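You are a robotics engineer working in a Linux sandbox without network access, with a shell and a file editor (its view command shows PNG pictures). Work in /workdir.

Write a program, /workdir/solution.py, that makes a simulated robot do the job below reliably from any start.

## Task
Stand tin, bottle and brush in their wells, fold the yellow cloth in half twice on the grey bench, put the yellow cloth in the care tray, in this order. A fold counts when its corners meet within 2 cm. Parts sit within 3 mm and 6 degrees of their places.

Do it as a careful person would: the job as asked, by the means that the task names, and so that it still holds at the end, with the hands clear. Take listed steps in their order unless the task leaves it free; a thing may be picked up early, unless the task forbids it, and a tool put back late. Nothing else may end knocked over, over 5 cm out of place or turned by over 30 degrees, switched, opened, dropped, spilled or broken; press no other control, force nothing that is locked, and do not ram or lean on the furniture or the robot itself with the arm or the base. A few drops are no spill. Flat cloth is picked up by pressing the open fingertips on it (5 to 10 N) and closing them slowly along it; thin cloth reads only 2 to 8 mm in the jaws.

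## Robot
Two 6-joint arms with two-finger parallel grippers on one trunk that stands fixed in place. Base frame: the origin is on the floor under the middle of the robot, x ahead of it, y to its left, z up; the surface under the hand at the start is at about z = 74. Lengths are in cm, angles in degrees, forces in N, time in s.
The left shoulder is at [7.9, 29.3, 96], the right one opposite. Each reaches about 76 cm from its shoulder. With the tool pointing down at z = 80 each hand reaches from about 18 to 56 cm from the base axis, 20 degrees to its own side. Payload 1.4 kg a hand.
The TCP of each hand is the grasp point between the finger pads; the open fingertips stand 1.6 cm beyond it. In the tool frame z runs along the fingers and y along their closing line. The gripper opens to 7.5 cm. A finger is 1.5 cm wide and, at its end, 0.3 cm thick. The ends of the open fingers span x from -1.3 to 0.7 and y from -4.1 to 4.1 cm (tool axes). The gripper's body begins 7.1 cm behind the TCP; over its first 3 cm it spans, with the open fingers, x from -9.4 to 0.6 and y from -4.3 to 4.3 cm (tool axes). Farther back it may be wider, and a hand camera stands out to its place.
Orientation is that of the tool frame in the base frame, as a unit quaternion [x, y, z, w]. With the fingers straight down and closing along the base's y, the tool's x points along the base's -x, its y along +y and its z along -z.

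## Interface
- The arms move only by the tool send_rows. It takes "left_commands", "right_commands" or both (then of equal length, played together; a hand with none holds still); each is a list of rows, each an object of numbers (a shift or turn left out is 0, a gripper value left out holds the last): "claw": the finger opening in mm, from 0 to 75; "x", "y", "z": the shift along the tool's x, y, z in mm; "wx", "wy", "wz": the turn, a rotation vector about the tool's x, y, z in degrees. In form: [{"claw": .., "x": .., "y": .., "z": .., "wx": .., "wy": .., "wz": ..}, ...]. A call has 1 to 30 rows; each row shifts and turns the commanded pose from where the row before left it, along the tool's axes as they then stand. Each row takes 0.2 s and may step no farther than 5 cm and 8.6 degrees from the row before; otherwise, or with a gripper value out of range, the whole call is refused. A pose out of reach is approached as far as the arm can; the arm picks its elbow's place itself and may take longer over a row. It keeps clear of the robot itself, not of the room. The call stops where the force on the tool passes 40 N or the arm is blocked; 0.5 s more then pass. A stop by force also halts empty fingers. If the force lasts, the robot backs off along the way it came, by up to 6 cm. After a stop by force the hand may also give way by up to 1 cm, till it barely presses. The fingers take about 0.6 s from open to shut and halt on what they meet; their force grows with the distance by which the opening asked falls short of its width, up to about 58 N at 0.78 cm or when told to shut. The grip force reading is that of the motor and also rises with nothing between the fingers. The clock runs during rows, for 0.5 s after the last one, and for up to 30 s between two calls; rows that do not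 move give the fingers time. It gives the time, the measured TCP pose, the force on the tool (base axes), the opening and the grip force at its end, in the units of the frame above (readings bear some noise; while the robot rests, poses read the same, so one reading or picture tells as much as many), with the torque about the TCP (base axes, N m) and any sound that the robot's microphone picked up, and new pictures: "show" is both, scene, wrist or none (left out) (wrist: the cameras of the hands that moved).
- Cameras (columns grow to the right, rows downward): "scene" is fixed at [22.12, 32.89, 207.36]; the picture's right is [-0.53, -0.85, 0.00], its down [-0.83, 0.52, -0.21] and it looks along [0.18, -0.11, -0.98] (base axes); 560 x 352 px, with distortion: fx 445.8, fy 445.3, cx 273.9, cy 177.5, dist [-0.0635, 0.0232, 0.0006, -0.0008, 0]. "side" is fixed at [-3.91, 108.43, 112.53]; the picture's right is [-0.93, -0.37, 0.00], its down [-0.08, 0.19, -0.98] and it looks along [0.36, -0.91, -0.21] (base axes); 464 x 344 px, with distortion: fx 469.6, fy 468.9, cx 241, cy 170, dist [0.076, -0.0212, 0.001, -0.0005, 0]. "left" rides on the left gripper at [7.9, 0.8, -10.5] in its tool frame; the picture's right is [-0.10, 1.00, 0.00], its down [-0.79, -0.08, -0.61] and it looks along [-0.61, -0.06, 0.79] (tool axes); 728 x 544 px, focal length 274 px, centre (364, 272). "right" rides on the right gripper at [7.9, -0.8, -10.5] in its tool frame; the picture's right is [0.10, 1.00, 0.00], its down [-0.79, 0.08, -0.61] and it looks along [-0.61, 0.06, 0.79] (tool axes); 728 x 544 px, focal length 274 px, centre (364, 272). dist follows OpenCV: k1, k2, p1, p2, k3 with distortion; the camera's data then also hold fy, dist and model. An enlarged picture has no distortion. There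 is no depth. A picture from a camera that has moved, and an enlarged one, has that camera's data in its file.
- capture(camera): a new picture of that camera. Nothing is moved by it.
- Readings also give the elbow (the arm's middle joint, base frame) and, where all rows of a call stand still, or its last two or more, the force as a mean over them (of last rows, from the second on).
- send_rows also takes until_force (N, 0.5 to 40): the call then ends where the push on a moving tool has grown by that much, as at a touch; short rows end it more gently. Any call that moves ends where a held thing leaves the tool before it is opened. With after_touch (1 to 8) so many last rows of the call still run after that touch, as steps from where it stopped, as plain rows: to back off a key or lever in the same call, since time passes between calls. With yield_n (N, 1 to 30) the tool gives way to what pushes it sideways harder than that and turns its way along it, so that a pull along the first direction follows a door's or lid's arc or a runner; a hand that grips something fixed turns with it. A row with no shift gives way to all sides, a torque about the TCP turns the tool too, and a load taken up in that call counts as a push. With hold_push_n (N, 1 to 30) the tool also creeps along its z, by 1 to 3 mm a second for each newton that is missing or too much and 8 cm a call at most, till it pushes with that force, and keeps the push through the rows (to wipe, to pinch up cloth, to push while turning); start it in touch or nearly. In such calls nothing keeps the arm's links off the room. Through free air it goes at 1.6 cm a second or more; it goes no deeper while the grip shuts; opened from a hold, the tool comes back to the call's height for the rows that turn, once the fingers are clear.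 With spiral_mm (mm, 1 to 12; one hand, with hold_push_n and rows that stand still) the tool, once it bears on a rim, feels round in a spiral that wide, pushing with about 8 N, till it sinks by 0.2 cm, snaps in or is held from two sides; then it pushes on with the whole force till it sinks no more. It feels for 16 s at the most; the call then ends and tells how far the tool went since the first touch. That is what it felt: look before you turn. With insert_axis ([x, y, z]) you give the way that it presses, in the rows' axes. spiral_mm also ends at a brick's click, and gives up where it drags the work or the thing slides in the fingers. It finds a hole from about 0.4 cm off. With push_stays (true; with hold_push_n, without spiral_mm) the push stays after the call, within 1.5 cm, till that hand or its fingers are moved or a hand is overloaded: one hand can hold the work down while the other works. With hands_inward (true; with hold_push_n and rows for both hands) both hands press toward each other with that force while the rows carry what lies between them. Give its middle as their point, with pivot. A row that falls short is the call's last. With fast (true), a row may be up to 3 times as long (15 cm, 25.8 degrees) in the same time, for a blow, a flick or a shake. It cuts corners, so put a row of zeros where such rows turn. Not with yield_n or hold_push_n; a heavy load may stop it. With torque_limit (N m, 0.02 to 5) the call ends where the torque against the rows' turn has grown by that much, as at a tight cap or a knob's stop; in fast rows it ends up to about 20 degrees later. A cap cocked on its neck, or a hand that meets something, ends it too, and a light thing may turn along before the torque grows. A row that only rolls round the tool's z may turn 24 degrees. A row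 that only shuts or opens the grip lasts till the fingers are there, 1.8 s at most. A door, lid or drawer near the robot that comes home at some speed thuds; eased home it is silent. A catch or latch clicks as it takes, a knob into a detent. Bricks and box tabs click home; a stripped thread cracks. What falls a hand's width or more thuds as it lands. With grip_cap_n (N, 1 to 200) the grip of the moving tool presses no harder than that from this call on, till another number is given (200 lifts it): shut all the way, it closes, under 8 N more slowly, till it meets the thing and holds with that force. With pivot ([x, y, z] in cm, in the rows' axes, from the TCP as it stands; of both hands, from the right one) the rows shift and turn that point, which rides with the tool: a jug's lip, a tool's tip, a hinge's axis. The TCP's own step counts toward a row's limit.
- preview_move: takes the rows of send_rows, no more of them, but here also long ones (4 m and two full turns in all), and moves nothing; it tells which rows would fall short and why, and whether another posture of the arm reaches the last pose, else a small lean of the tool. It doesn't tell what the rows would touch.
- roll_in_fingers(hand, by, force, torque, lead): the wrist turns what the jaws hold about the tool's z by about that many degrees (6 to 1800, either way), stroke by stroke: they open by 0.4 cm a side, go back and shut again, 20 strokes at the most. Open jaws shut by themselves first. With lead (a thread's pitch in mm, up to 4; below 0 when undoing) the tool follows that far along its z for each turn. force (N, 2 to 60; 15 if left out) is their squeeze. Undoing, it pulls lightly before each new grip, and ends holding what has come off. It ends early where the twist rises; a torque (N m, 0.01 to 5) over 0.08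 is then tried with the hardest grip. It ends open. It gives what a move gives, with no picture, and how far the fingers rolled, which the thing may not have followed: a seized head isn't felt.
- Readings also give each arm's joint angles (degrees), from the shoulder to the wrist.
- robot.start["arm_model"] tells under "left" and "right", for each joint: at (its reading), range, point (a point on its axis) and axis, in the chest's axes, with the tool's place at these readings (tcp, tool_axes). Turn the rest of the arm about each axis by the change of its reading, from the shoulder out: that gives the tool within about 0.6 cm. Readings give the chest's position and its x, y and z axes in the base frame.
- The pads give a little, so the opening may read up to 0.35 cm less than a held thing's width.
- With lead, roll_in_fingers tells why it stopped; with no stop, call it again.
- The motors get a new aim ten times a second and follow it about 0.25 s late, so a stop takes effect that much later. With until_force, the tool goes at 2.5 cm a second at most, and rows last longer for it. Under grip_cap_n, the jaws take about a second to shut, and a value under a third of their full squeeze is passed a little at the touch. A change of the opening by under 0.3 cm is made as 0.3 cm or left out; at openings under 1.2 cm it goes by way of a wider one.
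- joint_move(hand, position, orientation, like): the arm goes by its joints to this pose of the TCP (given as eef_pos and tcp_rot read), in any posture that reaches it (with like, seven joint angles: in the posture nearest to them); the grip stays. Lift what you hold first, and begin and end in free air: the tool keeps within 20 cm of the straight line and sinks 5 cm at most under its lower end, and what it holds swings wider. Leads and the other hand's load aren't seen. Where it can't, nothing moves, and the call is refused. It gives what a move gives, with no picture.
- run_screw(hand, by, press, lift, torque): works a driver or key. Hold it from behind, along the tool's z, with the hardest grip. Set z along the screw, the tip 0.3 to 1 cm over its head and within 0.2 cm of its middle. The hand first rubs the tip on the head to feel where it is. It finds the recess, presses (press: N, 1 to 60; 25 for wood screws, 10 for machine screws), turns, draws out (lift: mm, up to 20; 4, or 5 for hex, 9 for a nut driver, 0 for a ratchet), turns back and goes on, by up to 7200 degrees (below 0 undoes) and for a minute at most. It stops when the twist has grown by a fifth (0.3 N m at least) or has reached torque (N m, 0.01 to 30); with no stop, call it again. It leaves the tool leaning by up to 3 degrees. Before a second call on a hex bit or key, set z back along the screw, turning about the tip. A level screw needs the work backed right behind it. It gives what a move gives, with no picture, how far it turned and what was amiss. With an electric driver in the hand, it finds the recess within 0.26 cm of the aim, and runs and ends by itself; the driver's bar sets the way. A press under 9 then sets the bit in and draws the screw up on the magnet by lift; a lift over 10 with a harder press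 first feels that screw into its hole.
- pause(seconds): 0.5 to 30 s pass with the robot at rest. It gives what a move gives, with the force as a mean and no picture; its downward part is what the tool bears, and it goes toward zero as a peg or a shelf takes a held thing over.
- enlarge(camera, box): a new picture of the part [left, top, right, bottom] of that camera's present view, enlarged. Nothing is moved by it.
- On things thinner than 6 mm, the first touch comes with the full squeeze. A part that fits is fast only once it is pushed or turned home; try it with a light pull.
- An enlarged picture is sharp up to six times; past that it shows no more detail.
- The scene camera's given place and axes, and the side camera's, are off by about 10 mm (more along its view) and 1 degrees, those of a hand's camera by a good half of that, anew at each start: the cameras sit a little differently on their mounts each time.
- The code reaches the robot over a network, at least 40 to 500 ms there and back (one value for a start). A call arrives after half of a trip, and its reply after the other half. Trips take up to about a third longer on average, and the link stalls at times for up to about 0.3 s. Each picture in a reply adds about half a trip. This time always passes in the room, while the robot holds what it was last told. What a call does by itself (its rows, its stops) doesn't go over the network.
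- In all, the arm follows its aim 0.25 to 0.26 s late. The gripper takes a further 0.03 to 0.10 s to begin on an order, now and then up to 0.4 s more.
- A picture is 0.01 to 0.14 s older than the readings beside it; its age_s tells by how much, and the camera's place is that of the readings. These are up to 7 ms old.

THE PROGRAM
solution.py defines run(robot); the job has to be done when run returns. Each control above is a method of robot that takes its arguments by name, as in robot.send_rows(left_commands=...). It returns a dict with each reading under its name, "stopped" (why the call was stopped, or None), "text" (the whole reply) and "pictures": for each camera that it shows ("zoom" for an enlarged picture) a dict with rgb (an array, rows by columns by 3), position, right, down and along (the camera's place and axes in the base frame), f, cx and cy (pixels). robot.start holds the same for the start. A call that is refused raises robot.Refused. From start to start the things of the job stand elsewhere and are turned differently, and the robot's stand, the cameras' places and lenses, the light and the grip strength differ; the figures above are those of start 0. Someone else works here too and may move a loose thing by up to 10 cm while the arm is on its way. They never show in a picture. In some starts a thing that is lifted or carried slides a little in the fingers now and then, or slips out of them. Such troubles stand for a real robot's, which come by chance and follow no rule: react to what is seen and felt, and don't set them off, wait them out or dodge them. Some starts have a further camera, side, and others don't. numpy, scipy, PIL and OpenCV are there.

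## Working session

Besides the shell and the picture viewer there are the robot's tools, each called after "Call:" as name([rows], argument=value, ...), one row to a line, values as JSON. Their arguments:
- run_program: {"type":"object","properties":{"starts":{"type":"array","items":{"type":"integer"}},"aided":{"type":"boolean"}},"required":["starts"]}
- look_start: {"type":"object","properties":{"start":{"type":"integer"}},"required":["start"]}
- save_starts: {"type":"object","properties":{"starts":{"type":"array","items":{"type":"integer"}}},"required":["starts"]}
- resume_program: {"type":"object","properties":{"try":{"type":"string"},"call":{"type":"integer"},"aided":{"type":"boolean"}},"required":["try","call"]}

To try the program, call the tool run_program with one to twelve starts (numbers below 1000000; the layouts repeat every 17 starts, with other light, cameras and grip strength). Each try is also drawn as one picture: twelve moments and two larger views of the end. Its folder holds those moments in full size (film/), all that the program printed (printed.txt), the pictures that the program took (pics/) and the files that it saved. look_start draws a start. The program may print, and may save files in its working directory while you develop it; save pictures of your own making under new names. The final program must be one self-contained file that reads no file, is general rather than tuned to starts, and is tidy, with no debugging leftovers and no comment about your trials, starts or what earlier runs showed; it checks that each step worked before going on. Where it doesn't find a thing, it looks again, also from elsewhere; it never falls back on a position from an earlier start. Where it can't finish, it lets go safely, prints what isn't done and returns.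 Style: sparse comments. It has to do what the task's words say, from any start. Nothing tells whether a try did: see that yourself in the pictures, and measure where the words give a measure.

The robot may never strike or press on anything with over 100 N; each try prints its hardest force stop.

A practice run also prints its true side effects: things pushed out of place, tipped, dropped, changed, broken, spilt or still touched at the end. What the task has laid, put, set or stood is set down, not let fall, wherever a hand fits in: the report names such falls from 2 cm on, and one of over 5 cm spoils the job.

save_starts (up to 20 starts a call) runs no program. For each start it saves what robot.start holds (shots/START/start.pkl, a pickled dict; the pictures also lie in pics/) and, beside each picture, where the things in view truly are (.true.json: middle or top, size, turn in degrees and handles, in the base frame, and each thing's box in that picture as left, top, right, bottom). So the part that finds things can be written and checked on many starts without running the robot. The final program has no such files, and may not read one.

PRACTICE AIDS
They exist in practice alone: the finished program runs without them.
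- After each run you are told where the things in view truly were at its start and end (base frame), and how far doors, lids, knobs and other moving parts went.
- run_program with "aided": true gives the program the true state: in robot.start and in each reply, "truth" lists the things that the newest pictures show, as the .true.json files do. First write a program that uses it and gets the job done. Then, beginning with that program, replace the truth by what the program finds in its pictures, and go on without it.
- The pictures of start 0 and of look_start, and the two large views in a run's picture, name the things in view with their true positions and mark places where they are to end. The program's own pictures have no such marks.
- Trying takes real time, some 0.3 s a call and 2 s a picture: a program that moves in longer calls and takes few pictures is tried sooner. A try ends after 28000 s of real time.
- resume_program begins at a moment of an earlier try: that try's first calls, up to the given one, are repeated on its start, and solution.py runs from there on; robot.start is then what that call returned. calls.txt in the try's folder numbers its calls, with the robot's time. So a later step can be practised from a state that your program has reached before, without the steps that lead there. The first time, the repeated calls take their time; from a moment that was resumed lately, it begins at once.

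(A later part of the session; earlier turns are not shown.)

```bash
cd /workdir; cat src/i_folding.py
```

```text
# ---------------------------------------------------------------- handling the cloth

AHEAD, LEFT = np.eye(3)[:2]
CLOTH_HELD = 0.09


class Press:
    """Hands that bear on the bench with a steady force."""

    def __init__(self, rig, poses, force):
        self.rig, self.poses, self.force = rig, dict(poses), force
        rig.move({arm: [shifted(pose, 1.3 * UP)] for arm, pose in poses.items()})
        rig.settle(list(poses), 0.15, 0.5, 3)
        rig.move({arm: [shifted(pose, 0.2 * UP)] for arm, pose in poses.items()}, step=0.5, rest=2)
        self.aims = {arm: arm.aim for arm in poses}
        for _ in range(7):
            if all(abs(force - arm.force[2]) < 1.3 for arm in poses):
                break
            self.adjust(0.0)
            rig.play({arm: [aim] * 3 for arm, aim in self.aims.items()})

    def adjust(self, gain):
        """Corrects the force, and takes out a share of what the fingertips trail behind."""
        for arm, pose in self.poses.items():
            down = np.clip((self.force - arm.force[2]) / 14, -0.3, 0.35)
            # A leaning hand would skid forward as it is pressed down.
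            back = -1.6 * down * (arm.force[2] > 2.0) * pose[:3, 2]
            aside = (back + gain * (tip_of(pose) - tip_of(arm.pose))) * [1, 1, 0]
            self.aims[arm] = shifted(self.aims[arm], aside - down * UP)

    def glide(self, shifts, shares, lifts=0.0, openings=None):
        aims = {arm: [shifted(self.aims[arm], share * shift + lift * UP) for share, lift in np.broadcast(shares, lifts)]
                for arm, shift in shifts.items()}
        for arm, shift in shifts.items():
            self.aims[arm], self.poses[arm] = aims[arm][-1], shifted(self.poses[arm], shares[-1] * shift)
        self.rig.play(aims, None if openings is None else dict.fromkeys(aims, openings))

    def anchor(self):
        self.poses = {arm: tip_pose(tip_of(arm.pose), pose[:3, :3]) for arm, pose in self.poses.items()}

    def shut(self, inward):
        """Closes the fingers slowly: the inner ones stay, and the outer ones sweep in."""
        self.anchor()
        openings = np.arange(max(arm.opening for arm in inward) - 0.35, 1.25, -0.35)
        for first in range(0, len(openings), 5):
            part = list(openings[first:first + 5])
            self.adjust(0.7)
            self.glide({arm: 0.175 * way for arm, way in inward.items()}, range(1, len(part) + 1), openings=part)
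        self.adjust(0.7)
        self.rig.play({arm: [aim] * 4 for arm, aim in self.aims.items()}, dict.fromkeys(inward, [0]), grip_cap_n=200)

    def rise(self, height):
        self.anchor()
        self.rig.move({arm: [shifted(pose, height * UP)] for arm, pose in self.poses.items()}, step=0.8)


def hover(rig, poses, height, opening):
    """Brings empty hands above these poses."""
    for arm, pose in poses.items():
        change = change_of(arm.pose[:3, 3], pose @ inverse(arm.pose))
        if norm(change[3:5]) > 12 or norm(change[:3]) > 50:
            if tip_of(arm.pose)[2] < BENCH + 7:
                rig.move({arm: [raised(arm, arm.pose, 9)]})
            rig.jump(arm, raised(arm, pose, max(height, 14)))
    rig.move({arm: [raised(arm, pose, height)] for arm, pose in poses.items()}, opening=opening)


def view_from_above(rig, arm, middle, height, yaw=0.0):
    pose = within_reach(arm, on_bench(middle, height + 1.6), yaw, 0)
    hover(rig, {arm: pose}, height, 0)
    return rig.look(arm)


def see_sheet(rig, arm, middle, length, width, within=3.0, ahead=0.0):
    """Finds the cloth near a place from above, as a sheet of about this size. Returns it with the view."""
    for shift, height in ((0, 17), (-3, 23), (3, 23)):
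        view = view_from_above(rig, arm, middle + shift * AHEAD, height, ahead)
        for outline in cloth_patches(view, 0.4)[:1]:
            sheet = Sheet(outline, ahead)
            if sheet.measures(length, width, within):
                return sheet, view
            middle = sheet.middle
    raise Unfinished("the cloth was not seen lying as it should")


def find_near_edge(rig):
    """The x of the bench's near edge."""
    for x, y, yaw in ((39, 30, -75), (42, 38, -85), (38, 20, -65)):
        view = view_from_above(rig, rig.left, np.array([x, y]), 14, yaw)
        edge = bench_edge(view, on_bench([26, y - 18]), on_bench([26, y + 12]), 16)
        if edge:
            return edge[0][0]
    raise Unfinished("the bench's near edge was not found")


def find_cloth(rig):
    """The open cloth, from the scene camera or else from the left hand."""
    for arm in rig.arms:
        park(rig, arm)
    for attempt in range(3):
        if attempt < 2:
            view = rig.overview(on_bench([48, 22]), 42 + 15 * attempt)
        else:
            view = view_from_above(rig, rig.left, np.array([36, 22]), 28)
        for sheet in map(Sheet, cloth_patches(view)):
            if sheet.length > 20 and sheet.measures(sheet.width, sheet.length, 4):
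                return sheet
    raise Unfinished("the cloth was not found lying open")


def slide_cloth(rig, sheet, place):
    """Slides the open cloth by its near corners until the middle of its near edge is at this place."""
    starts, ends, poses = {}, {}, {}
    for arm, corner in zip(rig.arms, sheet.corners):
        starts[arm] = corner + 2.5 * (sheet.far + arm.side * sheet.right)
        ends[arm] = place + 2.5 * AHEAD + arm.side * (norm(sheet.corners[0] - sheet.corners[1]) / 2 - 2.3) * LEFT
        farther = max(starts[arm], ends[arm], key=lambda point: norm(point - arm.foot))
        rotation = carried(arm, pointing(arm.toward(starts[arm]), 10), farther)[:3, :3]
        poses[arm] = carried(arm, rotation, starts[arm])
    hover(rig, poses, 3, 0)
    press = Press(rig, poses, 4)
    count = int(max(norm(ends[arm] - starts[arm]) for arm in rig.arms) / 4) + 1
    for step in range(count + 1):
        press.adjust(0.5)
        press.glide({arm: (ends[arm] - starts[arm]) / count * (step < count) for arm in rig.arms}, (0.25, 0.5, 0.75, 1, 1))
    press.rise(6)


def scoop_pose(arm, edge, inward, yaw, depth, thickness, leans):
    """One fingertip on the bench just outside an edge of the cloth, and the other this deep on the cloth."""
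    middle = on_bench(edge, thickness / 2) + (depth - 0.7) / 2 * inward
    tilt = turn(np.degrees(thickness / (depth + 0.7)) * np.cross(inward, UP))
    for lean in leans:
        poses = [tip_pose(middle + height * UP, tilt @ pointing(yaw, lean)) for height in (0, -0.5, 5)]
        if all(arm.reaches(pose, 0.5) for pose in poses):
            return poses[0]
    raise Unfinished("the cloth is out of the %s arm's reach" % arm.name)


def let_cloth_go(rig, inward, opening=4.0):
    """Opens the outer fingers, which lays the held edge out flat, and lifts the hands."""
    openings = [1.3] + list(np.arange(1.8, opening + 0.1, 0.5))
    widths = openings + openings[-1:] * 3
    rig.play({arm: [shifted(arm.aim, -width / 2 * way) for width in widths] for arm, way in inward.items()},
             dict.fromkeys(inward, openings))
    paths = {}
    for arm, way in inward.items():
        pose = shifted(arm.as_true(arm.goal, arm.errors), -opening / 2 * way)
        arm.goal, paths[arm] = arm.as_read(pose), [raised(arm, shifted(pose, -1.5 * way), 8)]
    rig.move(paths, step=1.0)


# ---------------------------------------------------------------- the first fold

CORNER_INSET, CORNER_DEPTH, HEM = 2.3, 3.7, {"left": 2.75, "right": 2.15}


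def take_corners(rig, corners):
    """Pinches up the cloth's near corners with hands that face each other. Returns their poses, or None."""
    def scoops():
        across = unit(corners[rig.left] - corners[rig.right])
        inward = np.cross(across, UP)
        return inward, {arm: scoop_pose(arm, corner - arm.side * CORNER_INSET * across, inward, bearing(-arm.side * across),
                                        CORNER_DEPTH, 0.12, range(10, 36, 5)) for arm, corner in corners.items()}

    inward, poses = scoops()
    hover(rig, poses, 5, CORNER_DEPTH + 0.7)
    for arm in rig.arms:
        outward = unit(arm.side * np.cross(UP, inward) - inward)
        corners[arm] = cloth_corner(rig.look(arm), corners[arm], outward, 5)
        if corners[arm] is None:
            return None
    inward, poses = scoops()
    press = Press(rig, poses, 7)
    press.shut(dict.fromkeys(rig.arms, inward))
    press.rise(4)
    if min(arm.opening for arm in rig.arms) > CLOTH_HELD:
        return press.poses
    rig.move({arm: [shifted(pose, 1.2 * UP)] for arm, pose in press.poses.items()})
    let_cloth_go(rig, dict.fromkeys(rig.arms, inward))
    return None


def lay_in_two(rig, poses, place, size):
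    """Lets the cloth hang, lays its lower half from this place on, and brings the held half back over it."""
    line = tip_of(poses[rig.left]) - tip_of(poses[rig.right])
    span, drop = norm(line[:2]), size - 3.0
    rotations = {arm: turn([0, 0, 90 - bearing(line)]) @ pose[:3, :3] for arm, pose in poses.items()}

    def follow(points, way, path, **options):
        rig.move({arm: [carried(arm, rotations[arm], points[arm] + out * way + height * UP) for out, height in path]
                  for arm in rig.arms}, **options)

    points = {arm: place + arm.side * span / 2 * LEFT for arm in rig.arms}
    rig.move({arm: [raised(arm, shifted(pose, 5 * AHEAD), 15)] for arm, pose in poses.items()}, step=1.5, rest=0)
    follow(points, AHEAD, [(5, 26), (-3, drop + 2.5)], step=1.5, rest=6)
    follow(points, AHEAD, [(-1, drop - 0.2), (3.5, drop - 3), (15.5, drop - 13.5)], step=1.2, rest=0)
    corners = {arm: place + arm.side * size / 2 * LEFT for arm in rig.arms}
    way, seen = AHEAD, set()
    for stop, radius in (((10, 10.5), 7), ((5, 6.8), 3)):
        follow(points, way, [stop], step=1.0)
        for arm in rig.arms:
            corner = cloth_corner(rig.look(arm), corners[arm], unit(arm.side * LEFT - AHEAD), radius if arm in seen else 7)
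            if corner is not None:
                corners[arm] = corner
                seen.add(arm)
        across, middle = unit(corners[rig.left] - corners[rig.right]), sum(corners.values()) / 2
        way = np.cross(across, UP)
        points = {arm: middle + arm.side * span / 2 * across + HEM[arm.name] * way for arm in rig.arms}
    if len(seen) < 2 or min(arm.opening for arm in rig.arms) < CLOTH_HELD:
        follow(points, AHEAD, [(15, 11), (drop - 5, 4), (drop - 2.5, 1.8)], step=1.2)
        let_cloth_go(rig, dict.fromkeys(rig.arms, -AHEAD))
        return None
    follow(points, way, [(2.5, 4.3), (0.5, 2.6), (0, 1.8)], step=1.0)
    rig.settle(rig.arms, 0.15, 1.0, 2)
    let_cloth_go(rig, dict.fromkeys(rig.arms, way))
    return middle + size / 4 * way


def fold_once(rig, place):
    """Folds the open cloth so that its edges meet at this place. Returns the strip's middle and length."""
    for attempt in range(4):
        sheet = find_cloth(rig)
        if norm(sheet.corners[:2].mean(0) - place) > 3 or abs(bearing(sheet.far)) > 6:
            slide_cloth(rig, sheet, place)
            sheet = find_cloth(rig)
        size = (sheet.length + sheet.width) / 2
        poses = take_corners(rig, dict(zip(rig.arms, sheet.corners)))
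        middle = None if poses is None else lay_in_two(rig, poses, place, size)
        if middle is not None:
            return middle, size
    raise Unfinished("the cloth could not be folded once")


# ---------------------------------------------------------------- the second fold

OVERHANG, END_INSET, FLAP, SLANT = 2.5, 5.5, 1.6, 45
DRAG_FORCE, DRAG_LEAN = 5, 0


def slanted(point, way, slant, lean):
    """The fingertips at a point, closing along a way and slanting toward it."""
    return tip_pose(point, turn(slant * np.cross(way, UP)) @ pointing(bearing(way) + 90, lean))


def drag(rig, strip, point, way, distance):
    """Drags the strip under the fingertips until its left end has gone so far, or they have slid up to an end."""
    arm, line = rig.left, strip.corners[[0, 3]]
    pose = carried(arm, pointing(0, DRAG_LEAN), on_bench(point + min(3 * distance, 20) * way, 0.3))
    pose = carried(arm, pose[:3, :3], on_bench(point, 0.3))
    hover(rig, {arm: pose}, 3, 0)
    press, gone, first = Press(rig, {arm: pose}, DRAG_FORCE), 0.0, None
    if way[1] < 0:
        press.glide({arm: 2 * distance * way}, np.r_[np.linspace(0.1, 1, 10), 1, 1])
    for step in range(12 * (way[1] > 0)):
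        side = fit_side(cloth_outline(rig.look(arm), 0.4), *(line + (gone + 1) * way), 3)
        end = None if side is None else crossing(side, (point, way))
        first = end if first is None else first
        if end is None and (step > 2 or distance < 6):
            break
        if end is not None:
            gone = (end - first) @ way
            if gone > distance - 0.2 or (end - tip_of(arm.pose)) @ way < 4.5:
                break
        press.adjust(0.0)
        press.glide({arm: np.clip((distance - gone) / 0.7, 0.7, 4.5) * way}, (0.2, 0.4, 0.6, 0.8, 1, 1))
    press.rise(3)
    return strip.middle + gone * way


def bring_to_edge(rig, middle, size):
    """Drags the strip until its left end stands out over the bench's edge. Returns the strip and that edge."""
    arm, x, length, edge = rig.left, middle[0], None, None
    for stroke in range(12):
        strip, view = see_sheet(rig, arm, middle + 7 * LEFT, size, size / 2, 4.0)
        y, doubt = (55, 20) if edge is None else (edge[0][1], 4)
        edge = bench_edge(view, on_bench([x - 10, y]), on_bench([x + 28, y]), doubt)
        if edge is None:
            middle = strip.middle + 4 * LEFT
            continue
        # An end that droops is out of sight; the other end then tells where it is.
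        length = strip.length if length is None else length
        end = strip.corners[0] + END_INSET * unit(strip.corners[3] - strip.corners[0])
        missing = OVERHANG + crossing(edge, (end, LEFT))[1] - end[1] - max(length - strip.length - 0.7, 0)
        if -0.7 < missing < 0.6:
            return strip, edge
        way = np.sign(missing) * unit(LEFT + np.clip((x - strip.middle[0]) / 5, -0.3, 0.3) * (missing > 2) * AHEAD)
        # Pulling beside the middle turns the strip straight.
        aside = np.sign(missing) * np.clip(-25 * strip.right[0], -3, 3) * strip.far
        lead = 1 if missing < 0 else np.clip(8 - 2 * missing, -1, 5)
        middle = drag(rig, strip, strip.middle + lead * way + aside, way, abs(missing))
    raise Unfinished("the cloth could not be brought to the bench's edge")


def take_end(rig, strip, edge):
    """Grips both layers of the strip's end where it stands out. Returns the hand's lean and inset, or None."""
    arm, way = rig.left, strip.right
    root = crossing(edge, (strip.corners[0] + END_INSET * strip.far, way))
    overhang = (root - strip.corners[0]) @ way

    def under(out, height, opening=7.2):
        """The pose with the lower fingertip this far out from the bench's edge and this high."""
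        upward = way * np.cos(np.radians(slant)) + UP * np.sin(np.radians(slant))
        return slanted(root - out * way + height * UP + opening / 2 * upward, way, slant, lean)

    for slant, lean in [(slant, lean) for slant in range(SLANT, 24, -5) for lean in range(0, 26, 5)]:
        if all(arm.reaches(under(*stop), 0.5) for stop in ((overhang + 1, 2.5), (overhang + 1, -2), (1, 0.5, 0))):
            break
    else:
        raise Unfinished("the bench's edge is out of reach")
    rig.move({arm: [under(overhang - 2, 9), under(overhang + 1, 2.5)]}, opening=7.2)
    rig.settle([arm], 0.2, 0.7, 2)
    corner = cloth_corner(rig.look(arm), strip.corners[0], -unit(way + strip.far), 3, 0.4)
    if corner is not None:
        root = root + (corner - strip.corners[0]) @ strip.far * strip.far
    deep, out = min(1.8, 7.2 * np.sin(np.radians(slant)) - 1.5), max(overhang - FLAP - 0.4, 0.5)
    rig.move({arm: [under(overhang + 1, -deep), under(out + 0.5, -deep)]}, step=1.2, rest=1)
    rig.move({arm: [under(out + 0.5, -0.3), under(out, 0.5)]}, step=0.6)
    openings = list(np.arange(6.6, 1.2, -0.6)) + [0] * 4
    rig.play({arm: [arm.aim_for(under(out, 0.5, max(opening, 0.3))) for opening in openings]}, {arm: openings})
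    if CLOTH_HELD < arm.opening < 0.6:
        return lean
    rig.grip([arm], [2, 4, 6, 7.2, 7.2])
    rig.move({arm: [under(overhang + 2, 0), under(overhang + 2, 6)]}, step=1.0)
    return None


def lay_in_four(rig, strip, lean, place, way):
    """Lets the strip hang, lays its lower half from this place along a way, and brings the held half back."""
    arm, drop, slant = rig.left, strip.length - FLAP, 40

    def follow(point, way, path, **options):
        poses = [slanted(point + out * way + height * UP, way, slant, lean) for out, height, slant in path]
        rig.move({arm: [carried(arm, pose[:3, :3], tip_of(pose)) for pose in poses]}, **options)

    follow(on_bench(tip_of(arm.pose)), strip.right, [(1.5, 5, 30), (7, 15, 15), (17, 25, 0)], step=1.2, rest=0)
    follow(place, way, [(-3, drop + 3, 0)], step=1.5, rest=6)
    follow(place, way, [(-1, drop - 0.2, 0), (3.5, drop - 3, 0)], step=1.2, rest=0)
    far, end, seen = np.cross(UP, way), place + FLAP * way, False
    for stop, radius in (((15, drop - 13.5, 0), 8), ((8, 9.5, 15), 5), ((4, 6, 30), 3)):
        follow(end, way, [stop], step=1.0)
        view = rig.look(arm)
        corner = cloth_corner(view, end - END_INSET * far - FLAP * way, -unit(way + far), radius, 0.4)
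        if corner is not None:
            side = fit_side(cloth_outline(view, 0.4), corner + 0.5 * far, corner + 14 * far, 1.5)
            far = side[1] if side and radius > 3 else far
            way, seen = np.cross(far, UP), True
            end = corner + END_INSET * far + FLAP * way
    if not seen:
        raise Unfinished("the strip's free end was not seen")
    follow(end, way, [(2, 4, slant), (0.4, 2.2, slant), (0, 1.2, slant)], step=0.8)
    rig.settle([arm], 0.15, 1.0, 2)
    let_end_go(rig, end + 1.2 * UP, way, slant, lean)
    return end + 5.5 * way + (strip.width / 2 - END_INSET) * far, way


def let_end_go(rig, point, way, slant, lean):
    """Lifts the upper finger off the held end, and draws the lower one out from under it."""
    arm, upward = rig.left, way * np.cos(np.radians(slant)) + UP * np.sin(np.radians(slant))
    openings = [1.3, 2, 2.7, 3.4, 4.1, 4.5, 4.5]
    rig.play({arm: [arm.aim_for(slanted(point + opening / 2 * upward, way, slant, lean)) for opening in openings]},
             {arm: openings})
    rig.move({arm: [slanted(point + 2.25 * upward - out * way + height * UP, way, slant, lean)
                    for out, height in ((4.5, 0.5), (6, 6))]}, step=0.6)


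def fold_again(rig, middle, size, place, way):
    """Folds the strip so that its ends meet at this place. Returns the stack's middle and way."""
    park(rig, rig.right)
    for attempt in range(4):
        strip, edge = bring_to_edge(rig, middle, size)
        lean = take_end(rig, strip, edge)
        if lean is not None:
            return lay_in_four(rig, strip, lean, place, way)
        middle = strip.middle
    raise Unfinished("the cloth could not be folded a second time")


# ---------------------------------------------------------------- laying the cloth in the tray

CREASE_DEPTH, LIFT = 3.4, 17


def take_crease(rig, stack):
    arm, inward = rig.right, -stack.right
    pose = scoop_pose(arm, stack.corners[1:3].mean(0), inward, bearing(stack.far), CREASE_DEPTH, 0.6, range(0, 36, 5))
    hover(rig, {arm: pose}, 4, CREASE_DEPTH + 0.7)
    press = Press(rig, {arm: pose}, 7)
    press.shut({arm: inward})
    press.rise(4)
    return press.poses[arm] if arm.opening > CLOTH_HELD else None


def lay_in_tray(rig, middle, way, size):
    arm = rig.right
    park(rig, rig.left)
    for attempt in range(3):
        stack, _ = see_sheet(rig, arm, middle, size / 2, size / 2, ahead=bearing(way) + 90)
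        pose = take_crease(rig, stack)
        if pose is not None:
            break
    else:
        raise Unfinished("the folded cloth could not be picked up")
    way, drop = -rig.tray[:3, 1], stack.length - 1.5
    rotation = turn([0, 0, bearing(way) - bearing(stack.right)]) @ pose[:3, :3]
    start = apply(rig.tray, np.r_[CLOTH_BAY, TRAY_FLOOR]) - stack.length / 2 * way
    if LIFT > 12:
        rig.move({arm: [raised(arm, shifted(pose, -out * stack.right), height) for out, height in ((3, 9), (9, drop + 4))]}, step=1.2, rest=0)
        path = [(-2.5, drop + 4), (-2.5, drop + 1), (0, drop - 0.3), (3.5, drop - 2.2), (drop - 2.5, 4.5), (drop, 1.8)]
    else:
        path = [(-3, LIFT), (drop / 2, LIFT), (drop - 2, 4), (drop, 1.8)]
    rig.move({arm: [carried(arm, rotation, start + out * way + height * UP) for out, height in path]}, step=1.2)
    rig.settle([arm], 0.2, 1.0, 2)
    rig.grip([arm], [1.5, 3, 4, 4])
    rig.move({arm: [raised(arm, shifted(arm.pose, 0.5 * way), 14)]}, step=1.2)


def do_cloth(rig):
    x = max(find_near_edge(rig) + 4.5, 28)
    rim = apply(rig.tray, rectangle(TRAY_HALF, 2)[0] @ np.eye(3)[:2])[:, 1].max()
    # The first fold lies as far to the left as the right arm reaches.
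    foot = rig.right.foot
    y = max(rim + 3.5, foot[1] + np.sqrt(max(55.5 ** 2 - (x + 15 - foot[0]) ** 2, 900)) - CORNER_INSET)
    middle, size = fold_once(rig, on_bench([x, y + 15]))
    way = np.r_[heading(-80), 0]
    middle, way = fold_again(rig, middle, size, on_bench([x + END_INSET - 1, max(rim + 4.5, -2) + 15]), way)
    lay_in_tray(rig, middle, way, size)
```

```bash
cd /workdir; cat src/a_geometry.py src/b_pictures.py src/c_tray.py src/h_cloth.py
```

```text
"""Stands tin, bottle and brush in their wells, folds the cloth twice and lays it in the tray.

Lengths are in cm and angles in degrees. Poses are 4x4 matrices in a frame in which the bench is
level at BENCH. The cameras and the arms are calibrated against the tray while the program runs.
"""
import cv2
import numpy as np
from scipy.ndimage import map_coordinates
from scipy.optimize import least_squares
from scipy.spatial.transform import Rotation

BENCH = 74.0
UP = np.array([0.0, 0.0, 1.0])


class Unfinished(Exception):
    """A step could not be done."""


# ---------------------------------------------------------------- geometry

def turn(vector):
    return cv2.Rodrigues(np.radians(np.asarray(vector, float)))[0]


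def turn_vector(matrix):
    return Rotation.from_matrix(matrix).as_rotvec(degrees=True)


def frame(rotation=np.eye(3), place=(0, 0, 0)):
    pose = np.eye(4)
    pose[:3, :3], pose[:3, 3] = rotation, place
    return pose


def inverse(pose):
    return frame(pose[:3, :3].T, -pose[:3, :3].T @ pose[:3, 3])


def apply(pose, points):
    return np.asarray(points, float) @ pose[:3, :3].T + pose[:3, 3]


def about(pivot, change):
    """A turn by change[:3] about the pivot, then a shift by change[3:]."""
    rotation = turn(change[:3])
    return frame(rotation, pivot - rotation @ pivot + change[3:])


def change_of(pivot, pose):
    return np.r_[turn_vector(pose[:3, :3]), apply(pose, pivot) - pivot]


def shifted(pose, shift):
    return frame(place=shift) @ pose


def between(first, second, share):
    rotation = first[:3, :3] @ turn(share * turn_vector(first[:3, :3].T @ second[:3, :3]))
    return frame(rotation, first[:3, 3] + share * (second[:3, 3] - first[:3, 3]))


def flat(x, y, yaw=0.0, z=BENCH):
    return frame(turn([0, 0, yaw]), [x, y, z])


def on_bench(point, height=0.0):
    return np.r_[point[:2], BENCH + height]


def pointing(yaw, lean=0.0):
    """The tool's rotation with the fingers down, leaning forward about their closing line."""
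    return turn([0, 0, yaw]) @ turn([0, -lean, 0]) @ np.diag([-1.0, 1.0, -1.0])


def bearing(vector):
    return float(np.degrees(np.arctan2(vector[1], vector[0])))


def heading(angle):
    return np.array([np.cos(np.radians(angle)), np.sin(np.radians(angle))])


def wrap(angle, period=360.0):
    return (angle + period / 2) % period - period / 2


def norm(vector):
    return float(np.linalg.norm(vector))


def unit(vectors):
    vectors = np.asarray(vectors, float)
    return vectors / np.maximum(np.linalg.norm(vectors, axis=-1, keepdims=True), 1e-9)


def nearest_rotation(matrix):
    left, _, right = np.linalg.svd(matrix)
    return left @ right


# ---------------------------------------------------------------- pictures

class View:
    """An undistorted picture, its colours scaled so that the bench is white, and its camera's pose."""

    def __init__(self, picture, pose):
        rgb = cv2.GaussianBlur(np.asarray(picture["rgb"], np.float32), (0, 0), 0.8)
        self.rgb = rgb / self.white(rgb)
        self.focal, self.centre = picture["f"], np.array([picture["cx"], picture["cy"]])
        self.size = np.array(rgb.shape[1::-1])
        self.pose = pose
        self.hidden = np.zeros(rgb.shape[:2], np.uint8)

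    @staticmethod
    def white(rgb):
        pixels = rgb[::4, ::4].reshape(-1, 3)
        pale = pixels[pixels.min(1) > 0.68 * pixels.max(1)]
        if len(pale) < 50:
            return np.float32(np.percentile(pixels, 90))
        level = pale.mean(1)
        return np.median(pale[level >= 0.7 * np.percentile(level, 97)], 0)

    def pixels(self, points, pose=None):
        """Where points lie in the picture; with a pose they are given in that frame."""
        to_camera = inverse(self.pose) if pose is None else inverse(self.pose) @ pose
        local = apply(to_camera, points)
        return local[..., :2] / np.maximum(local[..., 2:], 0.5) * self.focal + self.centre

    def on_level(self, pixels, z):
        pixels = np.asarray(pixels, float)
        rays = np.concatenate([(pixels - self.centre) / self.focal, np.ones(pixels.shape[:-1] + (1,))], -1)
        rays = rays @ self.pose[:3, :3].T
        return self.pose[:3, 3] + rays * (z - self.pose[2, 3]) / rays[..., 2:]

    def shows(self, pixels):
        inside = ((pixels > 1) & (pixels < self.size - 2)).all(-1)
        index = np.clip(np.rint(pixels), 0, self.size - 1).astype(int)
        return inside & (self.hidden[index[..., 1], index[..., 0]] == 0)

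    def colours(self, pixels):
        where = [pixels[..., 1], pixels[..., 0]]
        return np.stack([map_coordinates(self.rgb[..., k], where, order=1, mode="nearest") for k in range(3)], -1)

    def hide(self, points, pose):
        corners = np.clip(self.pixels(points, pose), -4000, 4000).astype(np.int32)
        cv2.fillConvexPoly(self.hidden, cv2.convexHull(corners), 1)


class Plan:
    """A view redrawn as seen from above; rows run along x and columns along y."""

    def __init__(self, view, low, high, z=BENCH, cell=0.2):
        self.low, self.cell = np.array(low, float), cell
        x, y = np.meshgrid(np.arange(low[0], high[0], cell), np.arange(low[1], high[1], cell), indexing="ij")
        self.places = np.stack([x, y], -1)
        pixels = view.pixels(np.stack([x, y, np.full_like(x, z)], -1))
        self.rgb, self.seen = view.colours(pixels), view.shows(pixels)

    def place(self, row, column):
        return self.low + self.cell * np.stack([row, column], -1)


def is_brown(rgb):
    red, green, blue = np.moveaxis(rgb, -1, 0)
    return (red > 1.17 * green) & (blue > 0.62 * green) & (green < 0.75)


def is_green(rgb):
    red, green, _ = np.moveaxis(rgb, -1, 0)
    return (green > 1.2 * red) & (green < 0.8)


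def is_yellow(rgb):
    red, green, blue = np.moveaxis(rgb, -1, 0)
    return (blue < 0.76 * green) & (red > 0.95 * green) & (green - blue > 1.7 * (red - green)) & (green > 0.25)


def edges(points, along, outward, contrast):
    """Rows of edge points: place, direction, outward side, and how the colour rises outward."""
    parts = np.broadcast_arrays(*(np.asarray(a, float) for a in (points, along, outward, contrast)))
    return np.concatenate(parts, -1)


def find_edges(view, pose, model, reach):
    """Looks across each model edge for the nearest strong step in colour."""
    points, along, outward, contrast = np.split(model, 4, axis=1)
    pixels = view.pixels(points, pose)
    normal = unit(view.pixels(points + 0.01 * along, pose) - pixels)[:, ::-1] * [1, -1]
    normal *= np.sign(((view.pixels(points + 0.01 * outward, pose) - pixels) * normal).sum(1))[:, None]
    steps = np.arange(-reach - 0.5, reach + 0.6, 0.5)
    line = pixels[:, None] + normal[:, None] * steps[None, :, None]
    slope = np.gradient(view.colours(line), axis=1) * 2
    signed = np.einsum("nsc,nc->ns", slope, contrast)
    strength = np.where(contrast.any(1)[:, None], signed, np.linalg.norm(slope, axis=2) / 2)
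    peak = (strength[:, 1:-1] >= strength[:, :-2]) & (strength[:, 1:-1] >= strength[:, 2:])
    merit = np.where(peak & view.shows(line)[:, 1:-1], strength[:, 1:-1], 0) / (1 + (steps[1:-1] / reach) ** 2)
    rows, best = np.arange(len(points)), merit.argmax(1) + 1
    before, top, after = (strength[rows, best + k] for k in (-1, 0, 1))
    offset = steps[best] + np.clip(0.25 * (before - after) / np.minimum(before - 2 * top + after, -1e-9), -0.5, 0.5)
    seen = view.shows(pixels)
    return pixels + normal * offset[:, None], normal, seen & (merit.max(1) > 0) & (top > 0.015), seen


class Fit:
    """A model's pose, refined until its edges lie on those of the picture."""

    def __init__(self, view, guess, model_from, doubt, reaches, pivot=np.zeros(3)):
        """model_from(eye) gives the edges seen from that place in the model's frame. doubt is the
        guess's uncertainty, as a turn about the pivot and a shift, both in the model's frame."""
        change, prior = np.zeros(6), np.diag(1 / np.asarray(doubt, float) ** 2)
        for reach in reaches:
            pose = guess @ about(pivot, change)
            model = model_from(apply(inverse(pose), view.pose[:3, 3]))
            found, normal, usable, seen = find_edges(view, pose, model, reach)
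            points, found, normal = model[usable, :3], found[usable], normal[usable]

            def misses(values):
                return ((view.pixels(points, guess @ about(pivot, values)) - found) * normal).sum(1)

            for scale in (reach / 2, reach / 3, reach / 4, reach / 5):
                miss = misses(change)
                slopes = np.array([(misses(change + 1e-3 * axis) - miss) / 1e-3 for axis in np.eye(6)]).T
                weight = 1 / (1 + (miss / scale) ** 2) ** 2 / max(scale, 1.0) ** 2
                self.information = slopes.T @ (slopes * weight[:, None])
                change = change - np.linalg.solve(self.information + prior, slopes.T @ (miss * weight) + prior @ change)
        self.pose, self.change = guess @ about(pivot, change), change
        self.hits = int((np.abs(misses(change)) < 0.35 * reaches[-1]).sum())
        self.share = self.hits / max(int(seen.sum()), 1)


def circle(radius, count, middle=(0, 0)):
    normals = heading(np.arange(count) * 360 / count).T
    return normals * radius + middle, normals


def rectangle(half, spacing, middle=(0, 0)):
    points, normals = [], []
    for axis in (0, 1):
        run = np.linspace(-1, 1, int(2 * half[1 - axis] / spacing) + 2)[1:-1] * half[1 - axis]
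        for sign in (-1, 1):
            normal = sign * np.eye(2)[axis]
            points.append(normal * half[axis] + run[:, None] * np.eye(2)[1 - axis] + middle)
            normals.append(np.tile(normal, (len(run), 1)))
    return np.concatenate(points), np.concatenate(normals)


def level_edges(shape, z, contrast):
    points, normals = shape
    zero = np.zeros(len(points))
    return edges(np.c_[points, zero + z], np.c_[-normals[:, 1], normals[:, 0], zero], np.c_[normals, zero], contrast)


def faces(shape, eye):
    return ((eye[:2] - shape[0]) * shape[1]).sum(1) > 0


def wall_outline(shape, foot, top, eye, contrast):
    """An upright wall's outline: its foot where it faces the eye, else its top."""
    return level_edges(shape, np.where(faces(shape, eye), foot, top), contrast)


# ---------------------------------------------------------------- the tray

TRAY_HALF, TRAY_TOP, TRAY_FLOOR, WELL_WALL = (10.5, 18.0), 2.4, 0.6, 0.49
TIN_WELL, BOTTLE_WELL, BRUSH_WELL, CLOTH_BAY = (5.71, -10.53), (-4.0, -14.03), (-4.0, -7.41), (0.0, 7.2)
TO_BROWN, TO_PALE = (1.0, -1.0, 0.0), (-0.25, 0.35, 0.35)


def tray_edges(eye):
    model = [wall_outline(rectangle(TRAY_HALF, 0.8), 0, TRAY_TOP, eye, TO_PALE)]
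    for outside in (0, 1):
        wall = outside * WELL_WALL
        for (points, normals), top in ((circle(2.89 + wall, 40, TIN_WELL), 1.33),
                                       (circle(1.68 + wall, 28, BOTTLE_WELL), 1.5),
                                       (rectangle((4.62 + wall, 1.72 + wall), 0.6, BRUSH_WELL), 1.3)):
            model.append(wall_outline((points, normals * (2 * outside - 1)), TRAY_FLOOR, top, eye, TO_BROWN))
    return np.concatenate(model)


def beyond_tray(tray, places):
    """How far places lie outside the tray's outline."""
    return (np.abs((places[..., :2] - tray[:2, 3]) @ tray[:2, :2]) - TRAY_HALF).max(-1)


def tray_pattern():
    """Points on and around the tray, with the weights of brown and of green at each."""
    grid = np.mgrid[-12.5:12.6:1.0, -20.5:20.6:1.0].reshape(2, -1).T
    inside = (np.abs(grid) < TRAY_HALF).all(1)
    rims = np.concatenate([circle(3.15, 20, TIN_WELL)[0], circle(1.95, 12, BOTTLE_WELL)[0],
                           rectangle((4.85, 1.95), 1.0, BRUSH_WELL)[0]])
    points = np.r_[np.c_[grid, np.full(len(grid), 1.5)], np.c_[rims, np.full(len(rims), 1.3)]]
    return (points, np.r_[np.where(inside, 1.0, -3.0), np.zeros(len(rims))],
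            np.r_[np.zeros(len(grid)), np.full(len(rims), 2.0)])


def tray_merit(view):
    """A function that tells how well a pose of the tray suits the colours in the view."""
    points, brown_weight, green_weight = tray_pattern()
    brown, green = is_brown(view.rgb), is_green(view.rgb)

    def merit(pose):
        pixels = view.pixels(points, pose)
        seen = view.shows(pixels)
        column, row = np.rint(pixels[seen]).astype(int).T
        return brown_weight[seen] @ brown[row, column] + green_weight[seen] @ green[row, column]

    return merit


def align_tray(view, guess, pivot, doubt):
    """A rough pose of the tray, by a narrowing search around the guess."""
    merit, best = tray_merit(view), np.zeros(6)
    scatter = np.random.default_rng(0).normal(size=(5, 400, 6)) * doubt
    for scale, changes in zip((1.0, 0.6, 0.35, 0.2, 0.12), scatter):
        best = max(best + scale * np.r_[np.zeros((1, 6)), changes],
                   key=lambda change: merit(guess @ about(pivot, change)) - 2 * norm(change / doubt) ** 2)
    return guess @ about(pivot, best)


def search_tray(view):
    """The tray's rough pose, from a view of the whole bench."""
    plan = Plan(view, (15, -65), (85, 45), BENCH + 1.5, 0.5)
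    brown = (is_brown(plan.rgb) & plan.seen).astype(np.float32)
    grid = np.moveaxis(np.mgrid[-24:24.1:0.5, -24:24.1:0.5], 0, -1)
    poses = []
    for yaw in range(-90, 90, 3):
        beyond = (np.abs(grid @ turn([0, 0, yaw])[:2, :2]) - TRAY_HALF).max(-1)
        pattern = np.where(beyond < 0, 1, np.where(beyond < 2.5, -2, 0)).astype(np.float32)
        match = cv2.filter2D(brown, -1, pattern, borderType=cv2.BORDER_CONSTANT)
        place = plan.place(*np.unravel_index(match.argmax(), match.shape))
        poses += [flat(*place, yaw), flat(*place, yaw + 180)]
    return max(poses, key=tray_merit(view))


# ---------------------------------------------------------------- seeing the cloth and the bench

def outlines(view, mask, blocked, z):
    """The outlines of a mask's patches on a level, largest first, without their blocked parts."""
    mask = cv2.morphologyEx((mask & (view.hidden == 0)).astype(np.uint8), cv2.MORPH_OPEN, np.ones((3, 3), np.uint8))
    contours = cv2.findContours(mask, cv2.RETR_EXTERNAL, cv2.CHAIN_APPROX_NONE)[0]
    blocked = np.pad((view.hidden | blocked)[1:-1, 1:-1], 1, constant_values=1)
    blocked = cv2.dilate(blocked, np.ones((5, 5), np.uint8))
    patches = []
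    for contour in sorted(contours, key=cv2.contourArea, reverse=True)[:5]:
        pixels = contour[blocked[contour[:, 0, 1], contour[:, 0, 0]] == 0, 0]
        points = view.on_level(pixels, z)
        points = points[(apply(inverse(view.pose), points)[:, 2] > 0) & (np.abs(points[:, :2] - (45, 15)) < 55).all(1)]
        if len(points) > 30:
            points[:, 2] = BENCH
            patches.append(points[np.unique(np.rint(points / 0.15), axis=0, return_index=True)[1]])
    return patches


def cloth_patches(view, height=0.15):
    return outlines(view, is_yellow(view.rgb), False, BENCH + height)


def cloth_outline(view, height=0.15):
    return (cloth_patches(view, height) + [np.zeros((0, 3))])[0]


def fit_side(outline, start, end, width):
    """The straight part of an outline near a line, as a point and a direction, or None."""
    middle, along = (start + end) / 2, unit(end - start)
    across = np.cross(UP, along)
    run, off = (outline - middle) @ along, (outline - middle) @ across
    near = (np.abs(run) < norm(end - start) / 2) & (np.abs(off) < width)
    run, off = run[near], off[near]
    if len(run) < 12:
        return None
    slopes, offsets = np.mgrid[-0.3:0.31:0.02, -width:width:0.1].reshape(2, -1)
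    votes = np.maximum(1 - ((off - slopes[:, None] * run - offsets[:, None]) / 0.35) ** 2, 0).sum(1)
    best = (votes * (1 - np.abs(slopes))).argmax()
    close = np.abs(off - slopes[best] * run - offsets[best]) < 0.4
    if close.sum() < 12 or np.ptp(run[close]) < 2:
        return None
    slope, offset = np.polyfit(run[close], off[close], 1)
    return middle + offset * across, unit(along + slope * across)


def crossing(first, second):
    (point, along), (other, way) = first, second
    return point + along * np.cross(other - point, way)[2] / np.cross(along, way)[2]


def bench_edge(view, start, end, width):
    """The bench's edge near a line, as a point and a direction, or None."""
    cloth = cv2.dilate(is_yellow(view.rgb).astype(np.uint8), np.ones((7, 7), np.uint8))
    patches = outlines(view, (view.rgb.min(-1) > 0.52) | (cloth > 0), cloth, BENCH)
    return fit_side(patches[0], start, end, width) if patches else None


def cloth_corner(view, guess, outward, radius, height=0.15):
    """The cloth's outermost corner near a guess, or None."""
    outline = cloth_outline(view, height)
    near = outline[np.linalg.norm(outline - guess, axis=1) < radius]
    if len(near) < 15:
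        return None
    corner = near[(near @ outward).argmax()]
    around = outline[np.linalg.norm(outline - corner, axis=1) < 2.5] - corner
    aside = around @ np.cross(UP, outward)
    return corner if aside.min() < -1 and aside.max() > 1 and (around @ outward).max() < 0.2 else None


class Sheet:
    """A four-sided outline. Its corners are near left, near right, far right and far left, seen along a bearing."""

    def __init__(self, outline, ahead=0.0):
        box = cv2.boxPoints(cv2.minAreaRect(outline[:, :2].astype(np.float32))).astype(float)
        order = np.argsort([(bearing(corner - box.mean(0)) - 90 - ahead) % 360 for corner in box])
        box = np.c_[box, np.full(4, BENCH)][order]
        sides = [fit_side(outline, start, end, 2.0) or (start, unit(end - start))
                 for start, end in zip(box, np.roll(box, -1, 0))]
        self.corners = a, b, c, d = np.array([crossing(sides[k - 1], sides[k]) for k in range(4)])
        self.middle, self.outline = self.corners.mean(0), outline
        self.length, self.width = norm(b + c - a - d) / 2, norm(c + d - a - b) / 2
        self.right = unit(b + c - a - d)
        self.far = np.cross(UP, self.right)

    def measures(self, length, width, within):
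        return abs(self.length - length) < within and abs(self.width - width) < within
```

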